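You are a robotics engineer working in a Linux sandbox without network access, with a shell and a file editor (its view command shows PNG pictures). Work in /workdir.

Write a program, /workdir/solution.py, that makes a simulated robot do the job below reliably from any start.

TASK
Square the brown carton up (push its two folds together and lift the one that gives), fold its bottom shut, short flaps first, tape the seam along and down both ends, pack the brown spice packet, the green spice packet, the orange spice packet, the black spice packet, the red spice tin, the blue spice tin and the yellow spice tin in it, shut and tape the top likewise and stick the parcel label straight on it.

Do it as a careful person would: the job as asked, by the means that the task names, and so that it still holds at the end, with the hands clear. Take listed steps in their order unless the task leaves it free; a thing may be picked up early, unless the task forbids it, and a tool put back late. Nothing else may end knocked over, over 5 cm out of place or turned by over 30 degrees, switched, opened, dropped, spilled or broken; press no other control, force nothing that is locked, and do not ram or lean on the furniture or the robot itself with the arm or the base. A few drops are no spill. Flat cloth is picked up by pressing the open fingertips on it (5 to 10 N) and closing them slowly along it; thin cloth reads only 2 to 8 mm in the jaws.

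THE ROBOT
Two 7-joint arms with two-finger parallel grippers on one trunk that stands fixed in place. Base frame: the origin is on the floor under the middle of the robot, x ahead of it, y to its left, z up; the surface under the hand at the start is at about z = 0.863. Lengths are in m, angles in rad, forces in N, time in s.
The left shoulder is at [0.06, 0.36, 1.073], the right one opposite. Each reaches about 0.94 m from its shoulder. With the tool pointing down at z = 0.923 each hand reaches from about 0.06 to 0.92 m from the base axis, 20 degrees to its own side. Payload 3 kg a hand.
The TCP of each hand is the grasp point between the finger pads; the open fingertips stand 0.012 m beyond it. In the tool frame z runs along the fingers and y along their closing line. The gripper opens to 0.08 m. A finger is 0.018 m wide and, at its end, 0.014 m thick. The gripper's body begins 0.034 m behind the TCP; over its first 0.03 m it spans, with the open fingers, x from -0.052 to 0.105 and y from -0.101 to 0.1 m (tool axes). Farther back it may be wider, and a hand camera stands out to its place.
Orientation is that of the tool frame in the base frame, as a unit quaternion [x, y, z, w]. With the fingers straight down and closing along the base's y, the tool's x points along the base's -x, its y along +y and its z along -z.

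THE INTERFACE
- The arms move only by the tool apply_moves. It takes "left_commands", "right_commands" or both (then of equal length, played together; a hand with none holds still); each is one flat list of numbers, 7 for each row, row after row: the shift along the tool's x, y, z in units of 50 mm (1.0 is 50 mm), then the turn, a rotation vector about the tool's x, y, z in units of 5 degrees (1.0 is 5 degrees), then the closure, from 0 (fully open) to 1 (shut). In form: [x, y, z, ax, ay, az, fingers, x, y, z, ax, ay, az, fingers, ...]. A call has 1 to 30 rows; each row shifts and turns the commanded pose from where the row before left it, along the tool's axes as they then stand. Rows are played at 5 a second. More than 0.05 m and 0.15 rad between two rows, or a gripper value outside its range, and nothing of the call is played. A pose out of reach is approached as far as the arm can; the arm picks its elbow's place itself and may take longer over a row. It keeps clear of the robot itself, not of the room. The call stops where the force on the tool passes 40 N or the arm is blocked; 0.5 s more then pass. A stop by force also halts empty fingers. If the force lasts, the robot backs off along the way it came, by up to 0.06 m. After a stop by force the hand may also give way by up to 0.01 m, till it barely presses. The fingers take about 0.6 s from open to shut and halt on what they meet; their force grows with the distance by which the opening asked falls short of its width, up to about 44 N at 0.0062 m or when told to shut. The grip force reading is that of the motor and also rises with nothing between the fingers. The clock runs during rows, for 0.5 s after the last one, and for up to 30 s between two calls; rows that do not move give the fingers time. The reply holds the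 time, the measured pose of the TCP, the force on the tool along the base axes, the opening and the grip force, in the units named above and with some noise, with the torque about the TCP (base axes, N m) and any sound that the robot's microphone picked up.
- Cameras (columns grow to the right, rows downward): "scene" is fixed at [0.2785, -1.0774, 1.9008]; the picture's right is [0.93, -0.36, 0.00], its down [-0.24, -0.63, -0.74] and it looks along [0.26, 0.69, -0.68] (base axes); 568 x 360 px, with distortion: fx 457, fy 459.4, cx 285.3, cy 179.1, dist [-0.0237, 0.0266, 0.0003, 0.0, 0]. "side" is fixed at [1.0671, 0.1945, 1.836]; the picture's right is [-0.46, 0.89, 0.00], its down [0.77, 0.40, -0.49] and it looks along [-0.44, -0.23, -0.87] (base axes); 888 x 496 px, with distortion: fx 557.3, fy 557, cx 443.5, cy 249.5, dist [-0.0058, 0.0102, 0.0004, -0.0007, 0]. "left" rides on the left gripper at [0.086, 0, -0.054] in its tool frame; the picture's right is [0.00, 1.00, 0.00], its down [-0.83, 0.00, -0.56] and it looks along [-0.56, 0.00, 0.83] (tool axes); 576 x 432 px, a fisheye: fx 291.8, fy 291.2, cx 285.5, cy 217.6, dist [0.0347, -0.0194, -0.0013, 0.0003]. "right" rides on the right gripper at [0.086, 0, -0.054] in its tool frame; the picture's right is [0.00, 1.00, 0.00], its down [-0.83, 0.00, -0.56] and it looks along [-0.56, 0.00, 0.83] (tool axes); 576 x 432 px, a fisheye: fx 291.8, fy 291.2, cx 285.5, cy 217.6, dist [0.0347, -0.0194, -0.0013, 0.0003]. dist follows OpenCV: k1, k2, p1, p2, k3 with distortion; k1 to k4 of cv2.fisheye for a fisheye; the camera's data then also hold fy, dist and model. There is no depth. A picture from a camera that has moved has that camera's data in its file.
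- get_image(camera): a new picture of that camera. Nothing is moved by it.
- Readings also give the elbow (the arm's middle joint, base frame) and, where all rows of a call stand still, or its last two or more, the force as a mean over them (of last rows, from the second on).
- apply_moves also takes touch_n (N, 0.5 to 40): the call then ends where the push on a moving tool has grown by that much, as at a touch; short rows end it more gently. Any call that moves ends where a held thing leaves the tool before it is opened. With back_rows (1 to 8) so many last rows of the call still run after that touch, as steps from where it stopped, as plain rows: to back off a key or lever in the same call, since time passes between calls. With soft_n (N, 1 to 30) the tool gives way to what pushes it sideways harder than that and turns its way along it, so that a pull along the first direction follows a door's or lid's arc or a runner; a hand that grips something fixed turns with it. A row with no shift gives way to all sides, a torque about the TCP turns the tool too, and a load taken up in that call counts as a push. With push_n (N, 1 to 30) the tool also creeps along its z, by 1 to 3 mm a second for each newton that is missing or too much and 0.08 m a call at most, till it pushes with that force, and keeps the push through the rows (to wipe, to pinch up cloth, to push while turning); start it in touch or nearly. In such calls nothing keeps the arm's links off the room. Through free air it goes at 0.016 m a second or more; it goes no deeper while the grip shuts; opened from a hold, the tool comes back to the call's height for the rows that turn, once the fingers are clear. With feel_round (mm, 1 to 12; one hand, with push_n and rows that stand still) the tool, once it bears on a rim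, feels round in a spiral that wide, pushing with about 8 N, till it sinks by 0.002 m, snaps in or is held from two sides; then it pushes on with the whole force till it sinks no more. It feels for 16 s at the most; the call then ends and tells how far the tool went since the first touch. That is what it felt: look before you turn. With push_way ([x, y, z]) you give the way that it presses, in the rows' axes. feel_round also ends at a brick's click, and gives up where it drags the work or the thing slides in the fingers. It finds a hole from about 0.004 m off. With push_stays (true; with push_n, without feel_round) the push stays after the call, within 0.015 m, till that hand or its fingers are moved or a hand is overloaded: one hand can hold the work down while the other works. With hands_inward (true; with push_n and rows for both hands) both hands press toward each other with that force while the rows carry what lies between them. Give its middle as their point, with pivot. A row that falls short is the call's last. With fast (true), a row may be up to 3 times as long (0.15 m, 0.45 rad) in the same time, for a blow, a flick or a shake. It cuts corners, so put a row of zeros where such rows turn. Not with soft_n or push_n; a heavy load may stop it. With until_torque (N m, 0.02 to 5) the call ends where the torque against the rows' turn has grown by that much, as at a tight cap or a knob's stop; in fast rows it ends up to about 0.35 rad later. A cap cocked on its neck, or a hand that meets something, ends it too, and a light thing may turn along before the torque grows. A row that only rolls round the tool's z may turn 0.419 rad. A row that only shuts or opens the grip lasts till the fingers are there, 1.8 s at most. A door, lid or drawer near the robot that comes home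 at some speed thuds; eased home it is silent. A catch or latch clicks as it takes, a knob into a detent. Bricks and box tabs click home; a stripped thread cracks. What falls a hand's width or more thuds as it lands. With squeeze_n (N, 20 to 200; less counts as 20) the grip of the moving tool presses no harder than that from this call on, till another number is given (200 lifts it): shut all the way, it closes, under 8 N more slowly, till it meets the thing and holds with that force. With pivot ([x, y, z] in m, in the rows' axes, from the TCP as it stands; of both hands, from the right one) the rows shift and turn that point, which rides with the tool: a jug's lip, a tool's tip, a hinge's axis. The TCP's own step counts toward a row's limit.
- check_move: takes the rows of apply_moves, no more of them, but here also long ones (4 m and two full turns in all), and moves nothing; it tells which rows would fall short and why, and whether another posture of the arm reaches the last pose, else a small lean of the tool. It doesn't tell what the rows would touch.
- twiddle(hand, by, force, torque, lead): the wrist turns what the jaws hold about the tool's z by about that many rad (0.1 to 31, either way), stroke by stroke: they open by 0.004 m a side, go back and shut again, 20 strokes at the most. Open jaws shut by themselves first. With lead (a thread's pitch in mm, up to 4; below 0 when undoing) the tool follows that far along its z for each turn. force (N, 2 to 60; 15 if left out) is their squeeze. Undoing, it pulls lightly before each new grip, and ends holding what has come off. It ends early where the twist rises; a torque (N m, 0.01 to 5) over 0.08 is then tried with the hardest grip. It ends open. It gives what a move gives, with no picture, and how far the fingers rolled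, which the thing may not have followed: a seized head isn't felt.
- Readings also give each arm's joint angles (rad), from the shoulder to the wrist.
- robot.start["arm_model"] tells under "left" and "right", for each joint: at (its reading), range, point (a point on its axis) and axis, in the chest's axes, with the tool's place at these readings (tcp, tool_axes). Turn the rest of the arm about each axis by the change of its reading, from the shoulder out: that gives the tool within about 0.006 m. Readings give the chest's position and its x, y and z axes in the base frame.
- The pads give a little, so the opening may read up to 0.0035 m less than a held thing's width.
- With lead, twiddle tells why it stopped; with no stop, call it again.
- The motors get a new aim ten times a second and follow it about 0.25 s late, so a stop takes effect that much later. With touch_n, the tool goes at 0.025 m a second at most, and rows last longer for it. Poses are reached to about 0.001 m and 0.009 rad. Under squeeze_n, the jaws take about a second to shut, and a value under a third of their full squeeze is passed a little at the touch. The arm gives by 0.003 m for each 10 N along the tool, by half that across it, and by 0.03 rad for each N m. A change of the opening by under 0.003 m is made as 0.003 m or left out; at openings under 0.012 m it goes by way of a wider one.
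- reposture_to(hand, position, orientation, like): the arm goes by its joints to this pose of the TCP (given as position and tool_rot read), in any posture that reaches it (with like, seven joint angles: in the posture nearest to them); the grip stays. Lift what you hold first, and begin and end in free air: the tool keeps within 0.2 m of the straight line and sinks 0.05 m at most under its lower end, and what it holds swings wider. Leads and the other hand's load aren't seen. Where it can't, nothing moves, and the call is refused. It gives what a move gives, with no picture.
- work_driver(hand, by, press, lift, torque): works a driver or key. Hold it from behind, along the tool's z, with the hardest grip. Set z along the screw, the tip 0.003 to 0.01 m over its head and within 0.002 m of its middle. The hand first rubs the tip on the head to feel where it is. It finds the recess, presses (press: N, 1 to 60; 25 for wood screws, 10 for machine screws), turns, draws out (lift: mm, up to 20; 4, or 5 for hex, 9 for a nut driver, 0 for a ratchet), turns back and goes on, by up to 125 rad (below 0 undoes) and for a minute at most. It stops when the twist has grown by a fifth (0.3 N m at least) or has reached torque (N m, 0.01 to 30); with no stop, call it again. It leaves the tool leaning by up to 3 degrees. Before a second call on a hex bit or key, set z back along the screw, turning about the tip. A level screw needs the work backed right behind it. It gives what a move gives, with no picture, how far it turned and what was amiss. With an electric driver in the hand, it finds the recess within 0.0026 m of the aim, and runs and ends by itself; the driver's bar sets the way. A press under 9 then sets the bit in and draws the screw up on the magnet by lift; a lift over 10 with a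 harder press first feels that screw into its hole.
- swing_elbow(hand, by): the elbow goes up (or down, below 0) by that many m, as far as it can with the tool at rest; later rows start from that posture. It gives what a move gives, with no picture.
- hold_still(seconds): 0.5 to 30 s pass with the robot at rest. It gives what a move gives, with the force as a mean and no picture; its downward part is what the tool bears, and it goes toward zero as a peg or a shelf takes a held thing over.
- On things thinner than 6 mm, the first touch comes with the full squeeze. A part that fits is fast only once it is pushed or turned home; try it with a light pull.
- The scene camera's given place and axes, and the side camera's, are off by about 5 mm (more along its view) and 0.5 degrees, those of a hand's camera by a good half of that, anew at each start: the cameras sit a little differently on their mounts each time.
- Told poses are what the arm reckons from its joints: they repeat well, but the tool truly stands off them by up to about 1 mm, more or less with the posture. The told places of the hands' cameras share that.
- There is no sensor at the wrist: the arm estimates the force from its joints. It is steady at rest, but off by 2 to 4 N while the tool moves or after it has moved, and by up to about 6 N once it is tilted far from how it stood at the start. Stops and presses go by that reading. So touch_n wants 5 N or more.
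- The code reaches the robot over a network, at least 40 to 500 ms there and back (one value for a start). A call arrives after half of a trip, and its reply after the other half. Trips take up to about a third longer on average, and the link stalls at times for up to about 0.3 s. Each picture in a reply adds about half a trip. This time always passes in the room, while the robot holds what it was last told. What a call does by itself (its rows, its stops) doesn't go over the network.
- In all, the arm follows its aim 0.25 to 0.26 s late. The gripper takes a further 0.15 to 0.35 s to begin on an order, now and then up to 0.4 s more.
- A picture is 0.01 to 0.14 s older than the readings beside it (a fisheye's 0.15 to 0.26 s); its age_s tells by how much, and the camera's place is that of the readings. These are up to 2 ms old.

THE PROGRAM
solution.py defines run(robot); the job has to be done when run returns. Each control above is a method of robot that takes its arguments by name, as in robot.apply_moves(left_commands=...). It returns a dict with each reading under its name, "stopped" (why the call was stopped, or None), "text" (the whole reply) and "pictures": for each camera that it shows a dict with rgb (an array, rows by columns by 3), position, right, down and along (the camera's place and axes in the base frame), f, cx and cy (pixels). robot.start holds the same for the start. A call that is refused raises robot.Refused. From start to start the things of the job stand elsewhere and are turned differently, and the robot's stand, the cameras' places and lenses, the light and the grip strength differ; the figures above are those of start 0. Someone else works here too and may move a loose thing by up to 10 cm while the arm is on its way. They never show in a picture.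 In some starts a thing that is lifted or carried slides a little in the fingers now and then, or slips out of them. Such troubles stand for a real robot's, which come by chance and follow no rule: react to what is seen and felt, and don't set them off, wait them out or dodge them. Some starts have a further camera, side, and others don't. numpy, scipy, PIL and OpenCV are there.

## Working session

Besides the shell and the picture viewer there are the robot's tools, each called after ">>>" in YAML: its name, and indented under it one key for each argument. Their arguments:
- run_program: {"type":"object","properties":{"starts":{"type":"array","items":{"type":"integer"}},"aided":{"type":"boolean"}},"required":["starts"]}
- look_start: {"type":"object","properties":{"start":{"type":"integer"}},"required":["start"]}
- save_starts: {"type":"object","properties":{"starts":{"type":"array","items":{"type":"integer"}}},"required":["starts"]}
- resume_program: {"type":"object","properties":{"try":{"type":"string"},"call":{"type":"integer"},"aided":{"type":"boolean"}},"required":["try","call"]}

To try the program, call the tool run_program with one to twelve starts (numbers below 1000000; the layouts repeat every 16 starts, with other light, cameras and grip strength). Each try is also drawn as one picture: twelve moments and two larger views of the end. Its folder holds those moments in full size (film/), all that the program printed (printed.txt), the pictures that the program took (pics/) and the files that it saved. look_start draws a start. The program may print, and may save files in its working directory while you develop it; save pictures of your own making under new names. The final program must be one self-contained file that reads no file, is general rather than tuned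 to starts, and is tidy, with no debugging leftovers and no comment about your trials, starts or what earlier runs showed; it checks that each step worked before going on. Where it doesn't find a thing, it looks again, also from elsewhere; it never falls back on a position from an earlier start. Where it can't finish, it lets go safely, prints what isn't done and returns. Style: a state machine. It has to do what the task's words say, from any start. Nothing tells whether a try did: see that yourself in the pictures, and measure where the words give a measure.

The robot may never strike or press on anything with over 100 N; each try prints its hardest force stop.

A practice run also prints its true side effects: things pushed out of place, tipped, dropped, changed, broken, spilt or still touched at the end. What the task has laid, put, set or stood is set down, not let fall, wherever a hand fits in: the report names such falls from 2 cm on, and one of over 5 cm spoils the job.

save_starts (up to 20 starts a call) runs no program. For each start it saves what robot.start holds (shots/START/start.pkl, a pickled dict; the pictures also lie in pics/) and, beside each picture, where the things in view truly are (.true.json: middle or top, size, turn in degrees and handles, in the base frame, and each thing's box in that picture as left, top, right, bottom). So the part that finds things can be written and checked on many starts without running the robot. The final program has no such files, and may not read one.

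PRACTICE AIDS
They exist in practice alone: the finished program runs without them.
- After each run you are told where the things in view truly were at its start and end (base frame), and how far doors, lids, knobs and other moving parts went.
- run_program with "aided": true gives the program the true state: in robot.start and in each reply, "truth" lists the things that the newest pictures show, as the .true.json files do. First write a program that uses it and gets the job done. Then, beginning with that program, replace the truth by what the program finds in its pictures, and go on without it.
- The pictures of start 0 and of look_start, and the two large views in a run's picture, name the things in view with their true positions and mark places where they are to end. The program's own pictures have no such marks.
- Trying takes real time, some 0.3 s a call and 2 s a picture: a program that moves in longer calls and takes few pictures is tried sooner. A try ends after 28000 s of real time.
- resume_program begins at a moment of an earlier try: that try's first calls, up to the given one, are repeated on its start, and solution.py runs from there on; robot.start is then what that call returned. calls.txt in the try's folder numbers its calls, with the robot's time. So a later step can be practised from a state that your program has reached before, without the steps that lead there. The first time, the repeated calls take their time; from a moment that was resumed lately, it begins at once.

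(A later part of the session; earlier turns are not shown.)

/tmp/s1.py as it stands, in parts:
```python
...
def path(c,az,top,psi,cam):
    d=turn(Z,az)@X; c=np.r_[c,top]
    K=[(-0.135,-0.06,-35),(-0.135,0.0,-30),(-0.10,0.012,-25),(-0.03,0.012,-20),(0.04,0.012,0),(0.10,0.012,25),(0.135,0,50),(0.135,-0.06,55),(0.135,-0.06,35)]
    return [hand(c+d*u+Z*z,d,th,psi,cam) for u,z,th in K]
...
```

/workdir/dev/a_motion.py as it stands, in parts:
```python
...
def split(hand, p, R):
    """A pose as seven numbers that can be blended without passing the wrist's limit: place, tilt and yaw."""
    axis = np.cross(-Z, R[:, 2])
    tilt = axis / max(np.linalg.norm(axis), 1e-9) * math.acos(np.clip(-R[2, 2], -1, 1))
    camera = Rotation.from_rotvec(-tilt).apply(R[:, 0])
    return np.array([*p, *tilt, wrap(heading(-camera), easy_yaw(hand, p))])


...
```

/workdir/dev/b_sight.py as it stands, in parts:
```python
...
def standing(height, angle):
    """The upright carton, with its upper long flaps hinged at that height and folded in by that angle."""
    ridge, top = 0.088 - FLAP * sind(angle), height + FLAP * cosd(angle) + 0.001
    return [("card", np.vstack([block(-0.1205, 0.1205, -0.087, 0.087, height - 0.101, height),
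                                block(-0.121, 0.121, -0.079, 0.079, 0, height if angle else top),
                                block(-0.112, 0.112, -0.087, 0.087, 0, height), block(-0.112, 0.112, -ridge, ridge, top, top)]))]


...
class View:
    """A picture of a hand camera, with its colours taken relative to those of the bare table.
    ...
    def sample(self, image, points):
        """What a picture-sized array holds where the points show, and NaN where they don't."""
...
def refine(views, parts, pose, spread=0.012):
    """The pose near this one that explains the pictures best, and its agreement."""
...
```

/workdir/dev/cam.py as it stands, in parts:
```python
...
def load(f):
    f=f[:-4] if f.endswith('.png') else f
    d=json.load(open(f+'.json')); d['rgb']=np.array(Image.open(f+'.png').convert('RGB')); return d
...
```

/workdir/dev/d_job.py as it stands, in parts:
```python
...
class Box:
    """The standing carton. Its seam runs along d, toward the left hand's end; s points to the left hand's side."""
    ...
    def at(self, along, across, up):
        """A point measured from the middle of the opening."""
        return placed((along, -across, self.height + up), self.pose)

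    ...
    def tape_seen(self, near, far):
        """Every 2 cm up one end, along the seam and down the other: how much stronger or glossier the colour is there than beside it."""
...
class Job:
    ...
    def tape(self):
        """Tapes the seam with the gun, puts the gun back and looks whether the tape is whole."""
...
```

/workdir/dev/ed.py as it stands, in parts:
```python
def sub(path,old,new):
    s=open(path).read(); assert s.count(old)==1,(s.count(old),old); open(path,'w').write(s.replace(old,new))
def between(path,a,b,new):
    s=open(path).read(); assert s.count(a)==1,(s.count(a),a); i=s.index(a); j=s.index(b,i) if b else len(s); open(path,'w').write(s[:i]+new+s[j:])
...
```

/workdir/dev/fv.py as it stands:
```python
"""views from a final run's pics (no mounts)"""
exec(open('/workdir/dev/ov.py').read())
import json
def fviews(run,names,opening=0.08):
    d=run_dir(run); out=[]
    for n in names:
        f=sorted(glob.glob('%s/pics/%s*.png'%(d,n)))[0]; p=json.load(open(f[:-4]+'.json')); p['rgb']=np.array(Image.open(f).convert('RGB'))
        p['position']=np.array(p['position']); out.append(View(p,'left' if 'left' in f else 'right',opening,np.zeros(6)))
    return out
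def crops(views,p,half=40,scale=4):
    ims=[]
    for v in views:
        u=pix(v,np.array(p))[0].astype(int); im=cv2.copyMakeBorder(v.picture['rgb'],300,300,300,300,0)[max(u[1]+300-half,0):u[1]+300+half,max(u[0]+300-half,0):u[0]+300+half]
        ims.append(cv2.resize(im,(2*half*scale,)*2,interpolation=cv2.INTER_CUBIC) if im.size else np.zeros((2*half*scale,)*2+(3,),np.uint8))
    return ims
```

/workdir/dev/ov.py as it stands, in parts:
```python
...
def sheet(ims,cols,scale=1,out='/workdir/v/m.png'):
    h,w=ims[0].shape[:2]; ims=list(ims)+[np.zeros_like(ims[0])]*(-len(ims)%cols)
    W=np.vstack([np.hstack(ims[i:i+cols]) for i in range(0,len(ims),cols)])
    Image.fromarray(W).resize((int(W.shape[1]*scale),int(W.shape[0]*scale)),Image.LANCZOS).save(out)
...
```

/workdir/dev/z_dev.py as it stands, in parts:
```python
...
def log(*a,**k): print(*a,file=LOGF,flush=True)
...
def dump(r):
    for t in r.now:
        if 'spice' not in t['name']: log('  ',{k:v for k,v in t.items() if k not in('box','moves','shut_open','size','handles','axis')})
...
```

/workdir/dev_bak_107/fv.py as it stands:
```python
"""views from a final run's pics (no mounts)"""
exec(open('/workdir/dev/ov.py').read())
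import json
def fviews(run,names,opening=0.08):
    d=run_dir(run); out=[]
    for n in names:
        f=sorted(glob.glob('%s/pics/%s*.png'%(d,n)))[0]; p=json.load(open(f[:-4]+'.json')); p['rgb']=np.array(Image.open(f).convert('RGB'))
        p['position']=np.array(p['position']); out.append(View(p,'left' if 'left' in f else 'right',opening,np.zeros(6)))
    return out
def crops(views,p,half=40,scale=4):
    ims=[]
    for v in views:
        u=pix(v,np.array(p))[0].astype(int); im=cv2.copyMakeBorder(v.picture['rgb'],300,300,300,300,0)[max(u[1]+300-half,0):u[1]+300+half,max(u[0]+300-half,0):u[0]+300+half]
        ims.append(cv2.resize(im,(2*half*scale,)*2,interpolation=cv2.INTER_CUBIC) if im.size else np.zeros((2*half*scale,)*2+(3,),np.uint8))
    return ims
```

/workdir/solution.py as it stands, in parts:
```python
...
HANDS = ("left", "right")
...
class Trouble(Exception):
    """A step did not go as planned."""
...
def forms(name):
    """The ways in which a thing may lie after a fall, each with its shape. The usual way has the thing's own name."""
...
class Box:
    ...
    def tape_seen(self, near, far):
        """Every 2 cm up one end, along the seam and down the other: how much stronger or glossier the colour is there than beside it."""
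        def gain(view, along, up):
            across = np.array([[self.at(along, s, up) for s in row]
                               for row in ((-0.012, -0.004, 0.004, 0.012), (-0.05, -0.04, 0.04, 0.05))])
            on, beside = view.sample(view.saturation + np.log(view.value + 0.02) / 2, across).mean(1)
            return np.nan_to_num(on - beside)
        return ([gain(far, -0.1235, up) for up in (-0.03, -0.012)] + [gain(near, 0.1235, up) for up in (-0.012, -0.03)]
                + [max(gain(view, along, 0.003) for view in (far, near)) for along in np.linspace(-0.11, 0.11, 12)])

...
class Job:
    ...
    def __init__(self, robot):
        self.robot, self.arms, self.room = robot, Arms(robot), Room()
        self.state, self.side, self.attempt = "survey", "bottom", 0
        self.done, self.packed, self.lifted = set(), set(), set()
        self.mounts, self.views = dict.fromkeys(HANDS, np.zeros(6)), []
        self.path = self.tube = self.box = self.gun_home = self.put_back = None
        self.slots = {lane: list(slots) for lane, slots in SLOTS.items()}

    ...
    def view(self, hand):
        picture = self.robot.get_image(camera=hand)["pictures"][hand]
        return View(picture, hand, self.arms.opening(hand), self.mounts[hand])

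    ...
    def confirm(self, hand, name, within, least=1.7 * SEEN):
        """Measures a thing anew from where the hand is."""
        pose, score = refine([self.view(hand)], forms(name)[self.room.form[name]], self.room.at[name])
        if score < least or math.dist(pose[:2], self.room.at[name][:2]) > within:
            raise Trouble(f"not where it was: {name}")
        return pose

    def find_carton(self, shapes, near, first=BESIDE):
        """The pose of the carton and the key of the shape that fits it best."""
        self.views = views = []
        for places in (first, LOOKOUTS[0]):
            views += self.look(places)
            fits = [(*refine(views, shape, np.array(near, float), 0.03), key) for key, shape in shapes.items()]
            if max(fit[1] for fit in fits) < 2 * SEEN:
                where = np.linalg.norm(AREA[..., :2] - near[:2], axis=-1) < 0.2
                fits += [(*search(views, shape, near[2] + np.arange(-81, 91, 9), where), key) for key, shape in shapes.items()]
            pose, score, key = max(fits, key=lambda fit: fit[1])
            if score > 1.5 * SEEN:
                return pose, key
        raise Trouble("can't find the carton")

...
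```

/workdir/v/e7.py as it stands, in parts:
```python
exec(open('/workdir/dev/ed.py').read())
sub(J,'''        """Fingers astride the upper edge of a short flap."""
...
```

View /workdir/v/a.png

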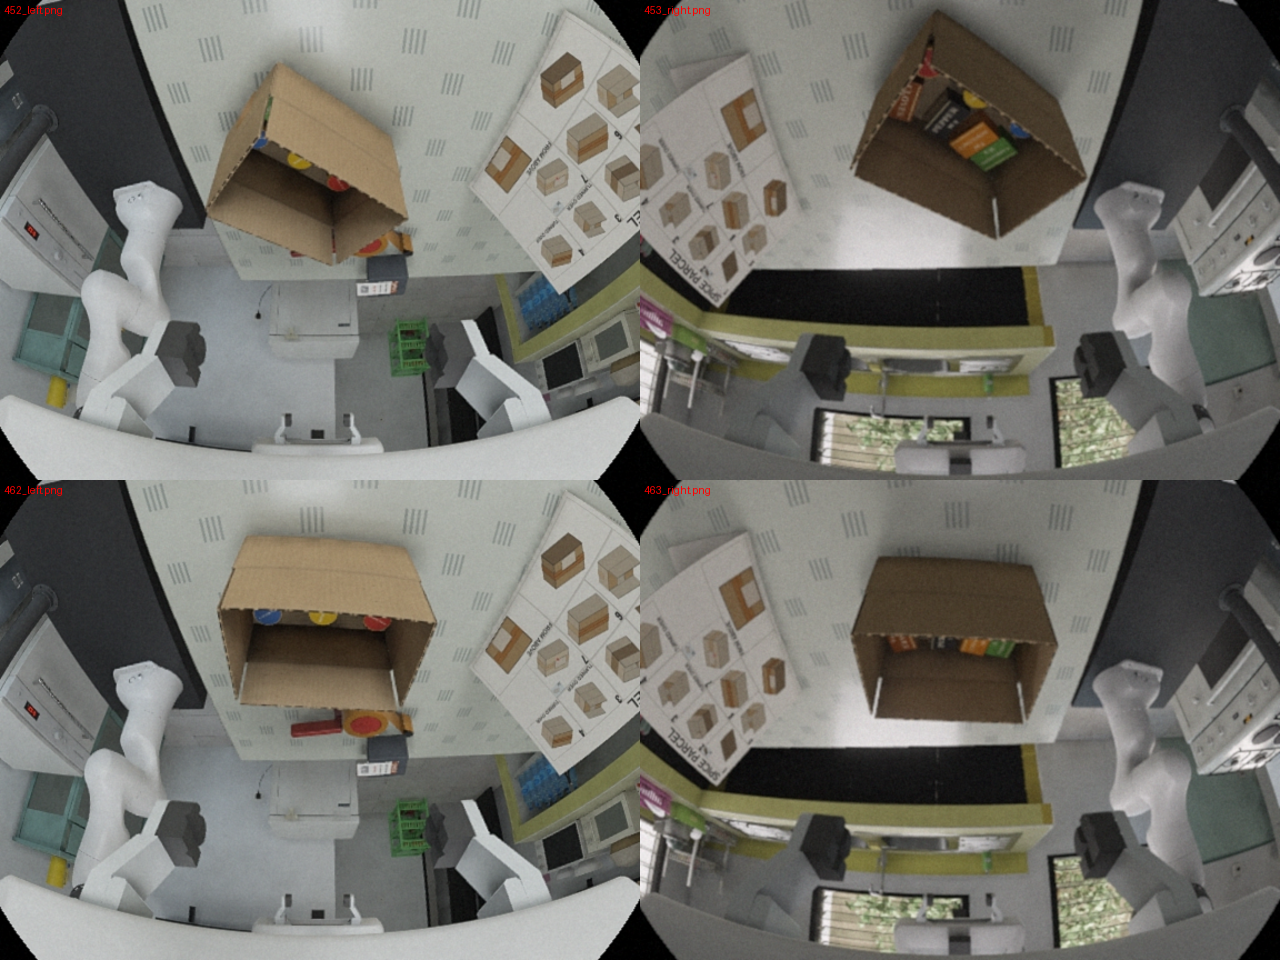

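View /workdir/v/b.png

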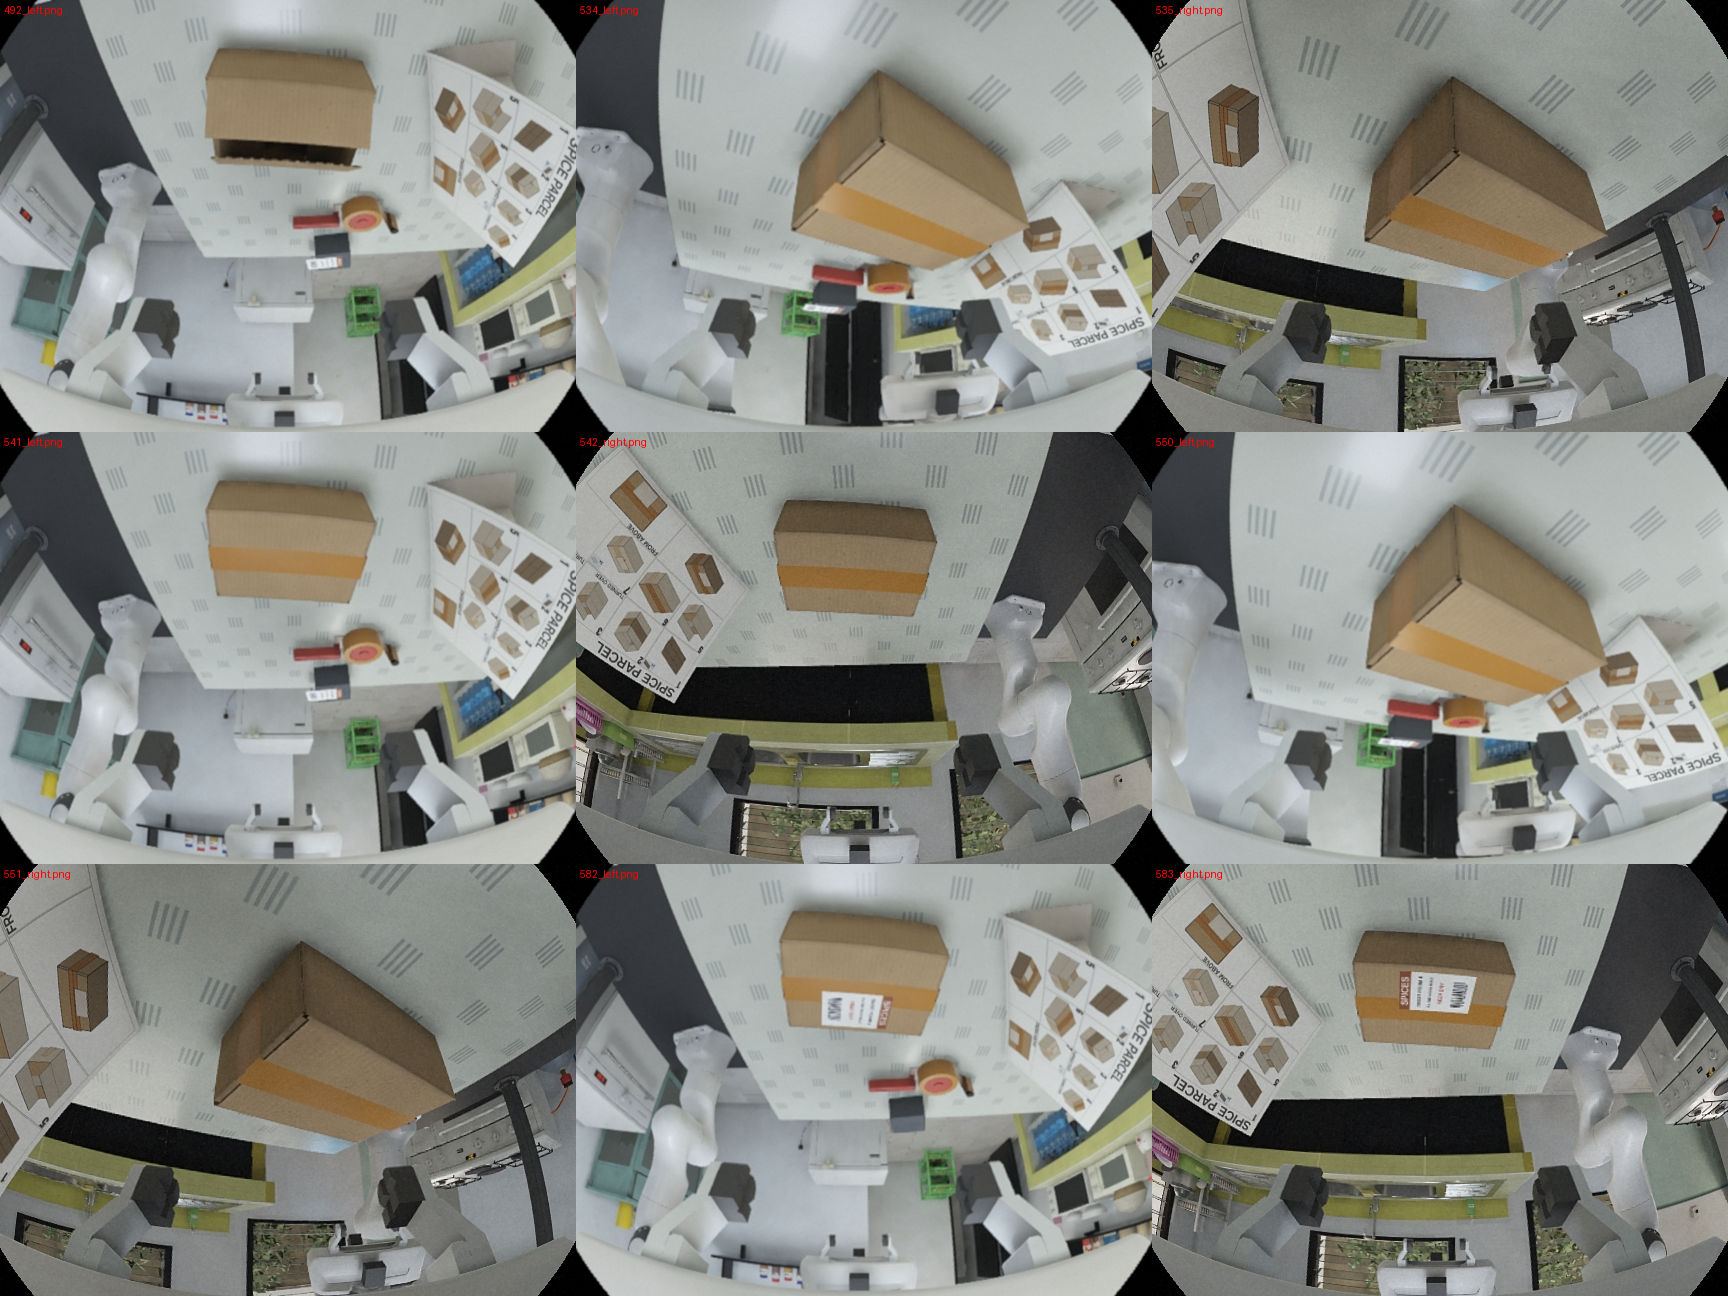

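```bash
cd /workdir; cat > /tmp/t.py <<'E'
exec(open('/workdir/dev/fv.py').read())
ims=[]
for pair in (['534_left','535_right'],['550_left','551_right']):
    vs=fviews('115_start96',pair,0.08)
    pose,score=refine(vs,standing(0.103,90),np.array([0.538,0.02,176,0]),0.03); print(pose,score)
    b=Box(pose[:3],0.103); print(np.round(b.tape_seen(*vs),2))
    for v,k in zip(vs,(1,-1)):
        v.hidden[:]=False
        P=b.at(k*0.1235,0,0)+np.arange(-0.1,0.1,0.0005)[None,:,None]*b.s+np.arange(0.02,-0.12,-0.0005)[:,None,None]*Z
        im=np.dstack([np.nan_to_num(v.sample(np.float32(v.picture['rgb'][...,c]),P)) for c in range(3)])
        ims.append(np.uint8(np.clip(im*1.5,0,255)))
sheet(ims,2,1.2)
E
python3 /tmp/t.py
```

```text
[ 5.38411365e-01  2.21403638e-02  1.74490266e+02 -2.58559869e+00] 0.40869683027267456
[0.07 0.1  0.1  0.09 0.3  0.3  0.3  0.31 0.31 0.32 0.32 0.32 0.32 0.32
 0.29 0.33]
[ 5.37998770e-01  2.23963017e-02  1.74609844e+02 -2.74832639e+00] 0.40433892607688904
[0.07 0.12 0.11 0.1  0.31 0.29 0.3  0.3  0.31 0.32 0.31 0.31 0.32 0.31
 0.28 0.34]
```

View /workdir/v/m.png

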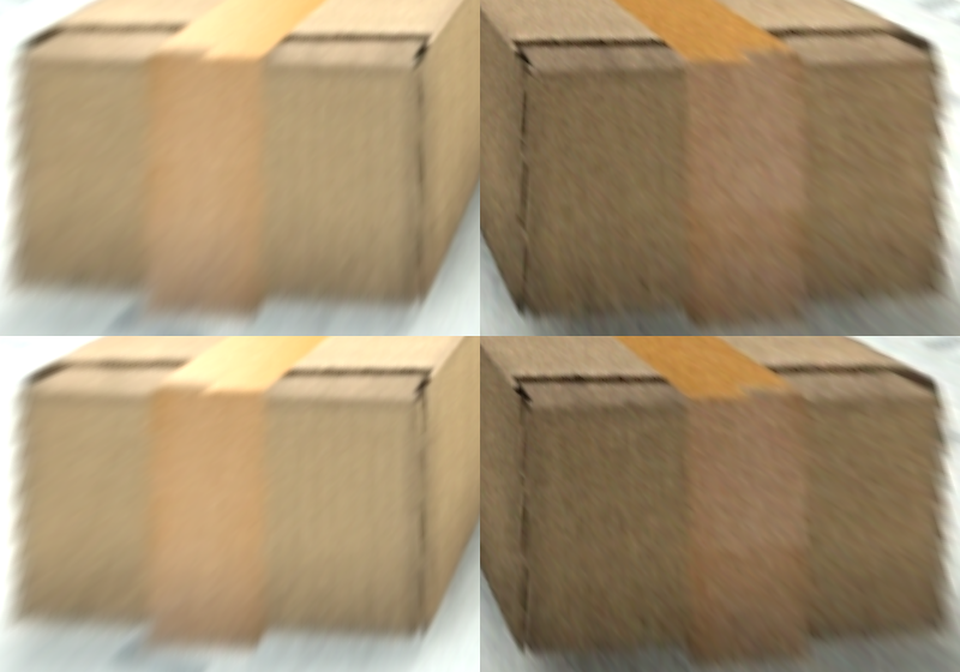

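```bash
cd /workdir
cat > /tmp/t.py <<'E'
exec(open('/workdir/dev/fv.py').read())
import pickle
out=[]
for d in sorted(glob.glob('/workdir/runs/104_*')+glob.glob('/workdir/runs/107_*')+glob.glob('/workdir/runs/115_*')):
    run=d.split('/')[-1]
    fs=[f for f in sorted(glob.glob(d+'/pics/*_left.json'))]
    for f in fs:
        p=json.load(open(f))['position']
        if abs(p[0]-0.33)<0.04 and abs(p[1]-0.235)<0.05 and p[2]<1.22 and abs(json.load(open(f))['along'][2])<0.95:
            n=int(f.split('/')[-1][:3]); h=0.187 if p[2]>1.16 else 0.103
            if not os.path.exists('%s/pics/%03d_right.png'%(d,n+1)): continue
            vs=[]
            for g,hand in (('%s/pics/%03d_left'%(d,n),'left'),('%s/pics/%03d_right'%(d,n+1),'right')):
                q=json.load(open(g+'.json')); q['rgb']=np.array(Image.open(g+'.png').convert('RGB')); q['position']=np.array(q['position']); vs.append(View(q,hand,0.08,np.zeros(6)))
            pose,score=refine(vs,standing(h,90),np.array([0.538,0.02,176,0]),0.03)
            b=Box(pose[:3],h); rows=[]
            for v,along,up in [(vs[1],-0.1235,-0.03),(vs[1],-0.1235,-0.012),(vs[0],0.1235,-0.012),(vs[0],0.1235,-0.03),(vs[0],0,0.003),(vs[1],0,0.003),
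                               (vs[1],-0.1235,-0.11),(vs[0],0.1235,-0.11)]:
                across=np.array([[b.at(along,s,up) for s in row] for row in ((-0.012,-0.004,0.004,0.012),(-0.05,-0.04,0.04,0.05))])
                rows.append([np.subtract(*v.sample(ch,across).mean(1)) for ch in (v.saturation,np.log(v.value+0.02),v.hue)])
            rows=np.array(rows); out.append((run,n,h,score,rows))
            print(run,n,h,round(score,2),np.round(rows[:4,0]+rows[:4,1]/2,2),np.round(rows[:4,2],1),flush=True)
pickle.dump(out,open('/tmp/tape.pkl','wb'))
E
python3 /tmp/t.py 2>&1 | tail -80
```

```text
104_start72 182 0.187 0.47 [0.24 0.24 0.28 0.28] [-0.7 -0.1 -0.  -0.3]
104_start72 509 0.103 0.34 [0.01 0.02 0.   0.01] [-0.2 -0.4 -1.1  2.1]
104_start72 548 0.103 0.5 [0.17 0.19 0.25 0.24] [-2.5 -2.8 -0.5 -1. ]
104_start73 203 0.187 0.61 [0.07 0.08 0.17 0.16] [-6.1 -6.3 -3.8 -3.7]
104_start73 495 0.103 0.63 [0.08 0.09 0.15 0.13] [-5.9 -5.  -3.6 -4.2]
104_start74 173 0.187 0.42 [0.01 0.   0.01 0.  ] [ 0.6 -0.6  0.3 -0.3]
104_start74 224 0.187 0.43 [0.   0.02 0.02 0.  ] [ 0.9  0.6 -0.   0.3]
104_start74 264 0.187 0.57 [0.14 0.14 0.24 0.22] [-4.6 -3.1 -2.1 -2.5]
104_start74 549 0.103 0.54 [0.09 0.11 0.19 0.16] [-5.5 -6.4 -3.3 -3.8]
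104_start75 174 0.187 0.52 [0.12 0.15 0.22 0.2 ] [-3.8 -3.9 -2.4 -2.4]
104_start75 486 0.103 0.54 [0.1  0.11 0.19 0.17] [-4.6 -4.3 -3.1 -3.2]
104_start76 158 0.187 0.49 [0.1  0.1  0.18 0.16] [-3.4 -2.7 -0.8 -2.2]
104_start76 572 0.103 0.49 [0.13 0.14 0.18 0.15] [-4.  -4.3 -1.8 -2.1]
104_start77 186 0.187 0.46 [0.17 0.2  0.28 0.26] [-1.8 -1.5 -0.4 -0.8]
104_start77 476 0.103 0.46 [0.15 0.18 0.28 0.22] [-3.3 -2.5 -0.3 -1.4]
104_start78 189 0.187 0.51 [0.29 0.28 0.25 0.25] [ 1.   0.7 -1.7 -1.6]
104_start78 482 0.103 0.55 [0.21 0.22 0.24 0.22] [-1.6 -1.  -2.2 -1.7]
104_start79 174 0.187 0.52 [0.19 0.22 0.29 0.27] [-1.2 -0.5 -0.  -1.3]
104_start79 476 0.103 0.49 [0.18 0.2  0.26 0.24] [-2.3 -1.8 -0.  -1.1]
107_start80 183 0.187 0.48 [0.14 0.17 0.23 0.19] [-2.6 -3.1 -1.3 -2.7]
107_start80 472 0.103 0.46 [0.07 0.09 0.22 0.17] [-4.5 -3.9 -2.2 -2.8]
107_start81 247 0.187 0.58 [0.22 0.23 0.24 0.22] [-2.3 -1.7 -0.8 -2.1]
107_start81 574 0.103 0.65 [0.18 0.18 0.22 0.21] [-3.6 -3.2 -0.9 -1.8]
107_start82 158 0.187 0.47 [0.31 0.32 0.29 0.26] [ 0.9  0.9  0.7 -1.3]
107_start82 450 0.103 0.46 [0.22 0.23 0.28 0.25] [-1.1 -1.2 -0.2 -0.9]
107_start83 205 0.187 0.6 [0.14 0.14 0.23 0.23] [-2.9 -2.3 -0.8 -0.3]
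107_start83 494 0.103 0.59 [0.13 0.14 0.22 0.22] [-3.8 -2.8 -1.2 -1. ]
107_start84 211 0.187 0.47 [0.16 0.17 0.22 0.19] [-2.5 -2.5 -2.9 -3.3]
107_start84 532 0.103 0.51 [0.15 0.16 0.2  0.16] [-4.5 -2.9 -4.1 -3.7]
107_start85 163 0.187 0.49 [0.22 0.27 0.27 0.25] [ 0.4 -1.3 -1.9 -2.7]
107_start85 455 0.103 0.52 [0.18 0.19 0.24 0.23] [-2.2 -2.4 -1.7 -1.6]
107_start86 199 0.187 0.5 [0.1  0.11 0.18 0.16] [-3.8 -3.6 -3.2 -4. ]
107_start86 492 0.103 0.6 [0.1  0.11 0.14 0.13] [-4.7 -4.5 -4.4 -4.1]
107_start87 183 0.187 0.57 [0.14 0.14 0.25 0.23] [-3.2 -3.6 -1.1 -2.1]
107_start89 202 0.187 0.47 [0.21 0.23 0.3  0.3 ] [-1.4 -1.4 -0.8 -1.2]
107_start89 495 0.103 0.45 [0.1  0.13 0.26 0.25] [-3.9 -4.4 -2.3 -1.8]
107_start90 174 0.187 0.57 [0.13 0.14 0.23 0.22] [-3.2 -3.4 -1.8 -2.8]
107_start90 464 0.103 0.61 [0.12 0.13 0.19 0.17] [-4.2 -4.8 -3.5 -3.3]
107_start91 173 0.187 0.56 [0.1  0.12 0.21 0.19] [-4.6 -3.2 -2.1 -2. ]
107_start91 468 0.103 0.57 [0.11 0.12 0.18 0.16] [-4.7 -2.9 -2.5 -3. ]
115_start100 186 0.187 0.45 [0.14 0.15 0.22 0.21] [-2.7 -3.3 -1.4 -1.4]
115_start100 477 0.103 0.45 [0.13 0.14 0.16 0.15] [-3.8 -2.7 -2.3 -3. ]
115_start101 164 0.187 0.51 [0.16 0.18 0.17 0.17] [-3.9 -3.6 -3.9 -4. ]
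115_start101 472 0.103 0.54 [0.11 0.13 0.15 0.14] [-5.7 -4.9 -5.2 -3. ]
115_start87 191 0.187 0.4 [ 0.   -0.    0.01 -0.  ] [-0.   0.1  0.9 -1. ]
115_start87 231 0.187 0.58 [0.13 0.14 0.26 0.24] [-3.1 -3.4 -1.5 -1.4]
115_start87 540 0.103 0.58 [0.13 0.14 0.2  0.18] [-4.4 -3.7 -2.2 -2.6]
115_start88 172 0.187 0.49 [0.3  0.31 0.36 0.33] [-0.1 -0.2  1.7  0.8]
115_start88 609 0.103 0.29 [ 0.01  0.01 -0.   -0.01] [ 0.1 -0.   0.8  0.3]
115_start88 647 0.103 0.49 [0.17 0.19 0.3  0.28] [-2.6 -2.3  0.2 -0.5]
115_start92 150 0.187 0.47 [0.12 0.15 0.2  0.17] [-3.5 -3.1 -1.7 -2.6]
115_start92 443 0.103 0.42 [0.14 0.17 0.17 0.15] [-4.2 -3.1 -2.6 -3. ]
115_start93 186 0.187 0.45 [0.16 0.19 0.17 0.18] [0.3 1.1 0.4 0.2]
115_start93 476 0.103 0.53 [0.19 0.21 0.15 0.08] [-1.6 -1.2 -1.1 -1. ]
115_start94 183 0.187 0.44 [0.25 0.28 0.24 0.22] [-0.4  0.1  0.1 -0.9]
115_start94 524 0.103 0.46 [0.17 0.2  0.24 0.2 ] [-2.  -2.2 -0.8 -1.5]
115_start96 184 0.187 0.38 [0.16 0.17 0.11 0.1 ] [-1.8 -2.9 -2.2 -2.3]
115_start96 534 0.103 0.41 [0.07 0.1  0.1  0.09] [-4.8 -4.8 -2.  -3.3]
115_start96 550 0.103 0.4 [0.07 0.12 0.11 0.1 ] [-4.6 -5.  -2.9 -2.7]
115_start97 207 0.187 0.5 [0.22 0.24 0.25 0.24] [-0.4  0.2  0.2 -1.1]
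115_start97 520 0.103 0.49 [0.16 0.18 0.23 0.21] [-2.9 -2.  -1.1 -1.1]
115_start98 162 0.187 0.53 [0.25 0.29 0.26 0.23] [-0.7 -0.  -0.3 -0.8]
115_start98 455 0.103 0.56 [0.17 0.21 0.22 0.19] [-3.  -2.7 -2.4 -1.4]
115_start99 210 0.187 0.57 [0.12 0.12 0.19 0.18] [-4.3 -3.  -4.4 -4.2]
115_start99 522 0.103 0.56 [0.11 0.12 0.16 0.15] [-4.1 -3.4 -2.8 -2.8]
```

```bash
cd /workdir; cat > /tmp/t.py <<'E'
import pickle,numpy as np
out=pickle.load(open('/tmp/tape.pkl','rb'))
for w in (0,1/200,1/120,1/100,1/80,1/60):
    t,u,top=[],[],[]
    for run,n,h,score,r in out:
        g=r[:,0]+r[:,1]/2-w*r[:,2]
        if (r[:4,0]+r[:4,1]/2).max()<0.04: u.append(g[:4].max())
        else: t.append(g[:4].min()); top.append(max(g[4:6]))
    print(round(w,4),'taped min',np.round(sorted(t)[:5],3),'untaped max',np.round(sorted(u)[-3:],3),'top',np.round(min(top),2))
E
python3 /tmp/t.py; cat dev/a_motion.py; cat dev/ed.py
```

```text
0 taped min [0.067 0.073 0.075 0.075 0.077] untaped max [0.012 0.019 0.02 ] top 0.28
0.005 taped min [0.082 0.089 0.097 0.097 0.106] untaped max [0.011 0.02  0.021] top 0.28
0.0083 taped min [0.086 0.105 0.112 0.113 0.12 ] untaped max [0.011 0.02  0.022] top 0.27
0.01 taped min [0.087 0.112 0.119 0.12  0.123] untaped max [0.011 0.02  0.023] top 0.27
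0.0125 taped min [0.09  0.124 0.124 0.129 0.131] untaped max [0.012 0.02  0.023] top 0.27
0.0167 taped min [0.094 0.132 0.139 0.141 0.15 ] untaped max [0.016 0.021 0.025] top 0.25
"""Squares a flat carton up, shuts and tapes its bottom, packs the spices, shuts and tapes its top and labels it.

The job is a state machine (class Job). Each state does one step, checks it and names the next:

    survey -> clear <-> slide
              clear -> square -> stand -> place -> fold -> tape -> flip     (the bottom)
              place <-> pack                                                (once for each item)
              place -> fold -> tape -> label -> smooth -> tidy -> done      (the top)

When a state meets trouble, the hands set down what they hold and draw clear; the state then looks anew and begins again.
Things are found by fitting their shapes to the pictures of the two hand cameras. Lengths are in m, angles in degrees.
"""
import collections
import contextlib
import functools
import itertools
import math
import numpy as np
import cv2
from scipy.optimize import least_squares, minimize
from scipy.spatial.transform import Rotation

X, Y, Z = np.eye(3)
HANDS = ("left", "right")
SIDE = {"left": 1, "right": -1}
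SHOULDER = {"left": np.array([0.06, 0.36, 1.073]), "right": np.array([0.06, -0.36, 1.073])}
TABLE = 0.863


# ---------------------------------------------------------------- motion


def sind(a):
    return math.sin(math.radians(a))


def cosd(a):
    return math.cos(math.radians(a))


def unit(v):
    v = np.asarray(v, float)
    return v / np.linalg.norm(v)


def turn(axis, deg):
    return Rotation.from_rotvec(unit(axis) * math.radians(deg)).as_matrix()


def tool(along, camera):
    """Tool axes with the fingers pointing along `along` and the camera on the side `camera`."""
    z = unit(along)
    x = unit(np.asarray(camera, float) - z * np.dot(camera, z))
    return np.column_stack([x, np.cross(z, x), z])


def down(yaw=0.0, pitch=0.0):
    """Tool axes with the fingers pointing down, leaned away from the camera's side by `pitch`."""
    return turn(Z, yaw) @ turn(Y, -pitch) @ tool(-Z, -X)


def wrap(deg, middle=0.0, period=360.0):
    return (deg - middle + period / 2) % period - period / 2 + middle


def heading(v):
    return math.degrees(math.atan2(v[1], v[0]))


def easy_yaw(hand, p):
    """The yaw at which the last joint stands in the middle of its range."""
    return heading(p - SHOULDER[hand]) + (-45 if hand == "left" else 45)


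def split(hand, p, R):
    """A pose as seven numbers that can be blended without passing the wrist's limit: place, tilt and yaw."""
    axis = np.cross(-Z, R[:, 2])
    tilt = axis / max(np.linalg.norm(axis), 1e-9) * math.acos(np.clip(-R[2, 2], -1, 1))
    camera = Rotation.from_rotvec(-tilt).apply(R[:, 0])
    return np.array([*p, *tilt, wrap(heading(-camera), easy_yaw(hand, p))])


def join(v):
    return np.array(v[:3]), Rotation.from_rotvec(v[3:6]).as_matrix() @ down(v[6])


def duration(a, b, speed, spin):
    """Seconds from one pose to another. Near the table the hand sinks slowly enough to stop in time."""
    sinking = (a[0][2] - b[0][2]) / 0.08 if b[0][2] < TABLE + 0.25 else 0
    return max(np.linalg.norm(b[0] - a[0]) / speed, Rotation.from_matrix(a[1].T @ b[1]).magnitude() / spin, sinking)


class Trouble(Exception):
    """A step did not go as planned."""


class Slipped(Trouble):
    """The jaws have lost what they held."""


class Arms:
    """Plays paths on one or both hands and keeps track of what they were last told.

    A path is a list of steps (position, axes, opening); what is None or left out stays as it is."""

    def __init__(self, robot):
        self.robot, self.last = robot, robot.start
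        self.told_opening = {h: min(self.opening(h), 0.08) for h in HANDS}
        self.aim = {h: self.pose(h) for h in HANDS}
        self.heard, self.loaded = "", ()

    def pose(self, hand):
        return np.array(self.last[hand + "_position"], float), Rotation.from_quat(self.last[hand + "_tool_rot"]).as_matrix()

    def force(self, hand):
        return np.array(self.last[hand + "_ft_force"], float)

    def opening(self, hand):
        return self.last[hand + "_opening"]

    def filled(self, hand, path):
        steps = [(*self.aim[hand], self.told_opening[hand])]
        for step in path:
            steps.append(tuple(old if new is None else new for old, new in itertools.zip_longest(steps[-1], step)))
        return [(np.asarray(p, float), R, opening) for p, R, opening in steps]

    def move(self, speed=0.15, spin=0.65, **options):
        """Plays the paths given as left= and right=. Tells whether a touch that was asked for ended them."""
        paths = {h: self.filled(h, options.pop(h)) for h in HANDS if h in options}
        rows = {h: [] for h in paths}
        for legs in zip(*(zip(path, path[1:]) for path in paths.values())):
            n = max(1, math.ceil(5 * max(duration(a, b, speed, spin) for a, b in legs) - 1e-6))
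            for h, ((p, R, _), (q, Q, opening)) in zip(paths, legs):
                step = Rotation.from_matrix(R.T @ Q).as_rotvec() / n
                for _ in range(n):
                    rows[h].append([*(R.T @ (q - p) / n / 0.05), *np.degrees(step) / 5, np.clip(1 - opening / 0.08, 0, 1)])
                    R = R @ Rotation.from_rotvec(step).as_matrix()
        for i in range(0, len(rows[next(iter(rows))]), 30):
            self.last = self.robot.apply_moves(**{h + "_commands": np.ravel(rows[h][i:i + 30]).tolist() for h in rows}, **options)
            self.heard += " ".join(line for line in self.last["text"].splitlines() if "heard" in line)
            if self.last["stopped"]:
                break
        stopped = self.last["stopped"]
        short = "push_n" not in options and any(np.linalg.norm(self.pose(h)[0] - path[-1][0]) > 0.02 for h, path in paths.items())
        for h, path in paths.items():
            self.aim[h] = self.pose(h) if stopped or short or "push_n" in options else path[-1][:2]
            self.told_opening[h] = path[-1][2]
        if stopped and "as much as was asked" in stopped:
            return True
        if stopped and "left the tool" in stopped:
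            self.loaded = tuple(h for h in self.loaded if f"({h} hand)" not in stopped)
            raise Slipped("the held thing has slipped out")
        if stopped or short:
            raise Trouble(stopped or "a pose was out of reach")
        return False

    def wait(self, seconds):
        self.last = self.robot.hold_still(seconds=seconds)

    def sweep(self, poses, keys, speed=0.15, spin=0.65, **options):
        """Moves through `keys`; `poses` turns the numbers of a key, or any blend of two, into a step for each hand."""
        keys = np.array(keys, float).reshape(len(keys), -1)
        steps = [poses(*keys[0])]
        for a, b in zip(keys, keys[1:]):
            fine = [poses(*key) for key in np.linspace(a, b, 9)]
            seconds = 8 * max(duration(u[h], v[h], speed, spin) for u, v in zip(fine, fine[1:]) for h in u)
            steps += [poses(*key) for key in np.linspace(a, b, max(1, math.ceil(seconds * 5.05)) + 1)[1:]]
        return self.move(speed, spin, **{h: [step[h] for step in steps] for h in steps[0]}, **options)

    def travel(self, speed=0.22, spin=0.72, **paths):
        """Like move, for free air: turns each hand the way round that its wrist allows, and lets it settle."""
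        keys = np.hstack([[[*split(h, p, R), opening] for p, R, opening in self.filled(h, [*path, (), ()])] for h, path in paths.items()])
        self.sweep(lambda *v: {h: (*join(v[8 * i:8 * i + 7]), v[8 * i + 7]) for i, h in enumerate(paths)}, keys, speed, spin)

    def press_down(self, hand, newtons):
        """Keeps up that push until the hand is next moved. The arm gives, so its aim then lies below where it stands."""
        self.move(**{hand: [()] * 10}, push_n=newtons, push_way=(self.aim[hand][1].T @ -Z).tolist(), push_stays=True)
        p, R = self.pose(hand)
        self.aim[hand] = p - 0.00092 * newtons * Z, R

    def raise_elbow(self, hand):
        """An elbow that has sagged gets in the other arm's way, winds the shoulder up and makes the wrist's housing dip."""
        p, R = self.pose(hand)
        sideways = unit(np.cross(p - 0.21 * R[:, 2] - SHOULDER[hand], Z))
        if abs((self.last[hand + "_elbow"] - SHOULDER[hand]) @ sideways) > 0.03:
            self.last = self.robot.swing_elbow(hand=hand, by=0.15)

    def reposture(self, hand, p, R):
        """Goes to that pose by the joints, into the usual posture with the elbow on top."""
        swing, roll = SIDE[hand] * np.radians([-heading(p - 0.21 * R[:, 2] - SHOULDER[hand]), split(hand, p, R)[6] - easy_yaw(hand, p)])
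        like = [swing, -0.3, 0, 2, 0, 1.3, roll - 0.785]
        with contextlib.suppress(self.robot.Refused):
            self.last = self.robot.reposture_to(hand=hand, position=p.tolist(), orientation=Rotation.from_matrix(R).as_quat().tolist(),
                                                like=np.round(like, 3).tolist())
            self.aim[hand] = self.pose(hand)

    def unwind(self, hand):
        """High over the table: sets the elbow back on top where the joints of the upper arm have wound up."""
        if abs(self.last[hand + "_joint angles"][2]) > 0.4 and self.aim[hand][0][2] > TABLE + 0.27:
            self.reposture(hand, *self.aim[hand])

    def at_joint_end(self, hand):
        return abs(np.transpose(self.robot.start["arm_model"][hand]["range"]) - self.last[hand + "_joint angles"]).min() < 0.06

    def trim(self, *hands):
        """In free air: takes out whatever lies between where the hands were told to be and where they are."""
        goals = {h: [self.aim[h]] * 2 for h in hands}
        self.aim.update({h: self.pose(h) for h in hands})
        self.move(**goals)

    def shut(self, *hands, newtons=200):
        self.move(**{h: [(None, None, 0.0)] * 5 for h in hands}, squeeze_n=newtons)

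    def check_grip(self, hand, least):
        if self.opening(hand) < least:
            self.loaded = ()
            raise Slipped("there is nothing in the fingers")

    def lower(self):
        """Lowers the load until it stands on something."""
        depth = min(self.aim[h][0][2] for h in self.loaded) - TABLE - 0.02
        self.move(**{h: [(self.aim[h][0] - depth * Z,)] for h in self.loaded}, touch_n=6)
        self.loaded = ()
def sub(path,old,new):
    s=open(path).read(); assert s.count(old)==1,(s.count(old),old); open(path,'w').write(s.replace(old,new))
def between(path,a,b,new):
    s=open(path).read(); assert s.count(a)==1,(s.count(a),a); i=s.index(a); j=s.index(b,i) if b else len(s); open(path,'w').write(s[:i]+new+s[j:])
J='/workdir/dev/d_job.py'; C='/workdir/dev/c_room.py'; A='/workdir/dev/a_motion.py'; B='/workdir/dev/b_sight.py'; ZD='/workdir/dev/z_dev.py'
```

```bash
cd /workdir; cp -r dev dev_bak_115; cat > /tmp/e.py <<'E'
exec(open('/workdir/dev/ed.py').read())
sub(J,'''how much stronger or glossier the colour is there than beside it."""''','''how much stronger, redder or glossier it is than beside it."""''')
sub(J,"view.saturation + np.log(view.value + 0.02) / 2, across","view.saturation + np.log(view.value + 0.02) / 2 - view.hue / 80, across")
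between(J,'''        """Measures a thing anew from where the hand is."""''','''    def find_carton(''','''        """Measures a thing anew from where the hand is.

        Glare can hide it from close by, so its place stands once it has been doubted and then found there again from afar."""
        known = self.room.at[name]
        pose, score = refine([self.view(hand)], forms(name)[self.room.form[name]], known)
        if score > least and math.dist(pose[:2], known[:2]) < within:
            return pose
        if name in self.doubted and math.dist(self.doubted[name][:2], known[:2]) < 0.01:
            return known
        self.doubted[name] = known
        raise Trouble(f"not where it was: {name}")

''')
sub(J,"self.mounts, self.views = dict.fromkeys(HANDS, np.zeros(6)), []","self.mounts, self.views, self.doubted = dict.fromkeys(HANDS, np.zeros(6)), [], {}")
E
python3 /tmp/e.py; cat dev/[a-y]_*.py > solution.py; python3 -c "import ast;ast.parse(open('solution.py').read())"; awk 'length>140' solution.py; diff final_v3.py solution.py; cp solution.py final_v4.py
```

```text
939c939
<         """Every 2 cm up one end, along the seam and down the other: how much stronger or glossier the colour is there than beside it."""
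---
>         """Every 2 cm up one end, along the seam and down the other: how much stronger, redder or glossier it is than beside it."""
943c943
<             on, beside = view.sample(view.saturation + np.log(view.value + 0.02) / 2, across).mean(1)
---
>             on, beside = view.sample(view.saturation + np.log(view.value + 0.02) / 2 - view.hue / 80, across).mean(1)
1010c1010
<         self.mounts, self.views = dict.fromkeys(HANDS, np.zeros(6)), []
---
>         self.mounts, self.views, self.doubted = dict.fromkeys(HANDS, np.zeros(6)), [], {}
1111,1115c1111,1121
<         """Measures a thing anew from where the hand is."""
<         pose, score = refine([self.view(hand)], forms(name)[self.room.form[name]], self.room.at[name])
<         if score < least or math.dist(pose[:2], self.room.at[name][:2]) > within:
<             raise Trouble(f"not where it was: {name}")
<         return pose
---
>         """Measures a thing anew from where the hand is.
> 
>         Glare can hide it from close by, so its place stands once it has been doubted and then found there again from afar."""
>         known = self.room.at[name]
>         pose, score = refine([self.view(hand)], forms(name)[self.room.form[name]], known)
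>         if score > least and math.dist(pose[:2], known[:2]) < within:
>             return pose
>         if name in self.doubted and math.dist(self.doubted[name][:2], known[:2]) < 0.01:
>             return known
>         self.doubted[name] = known
>         raise Trouble(f"not where it was: {name}")
```

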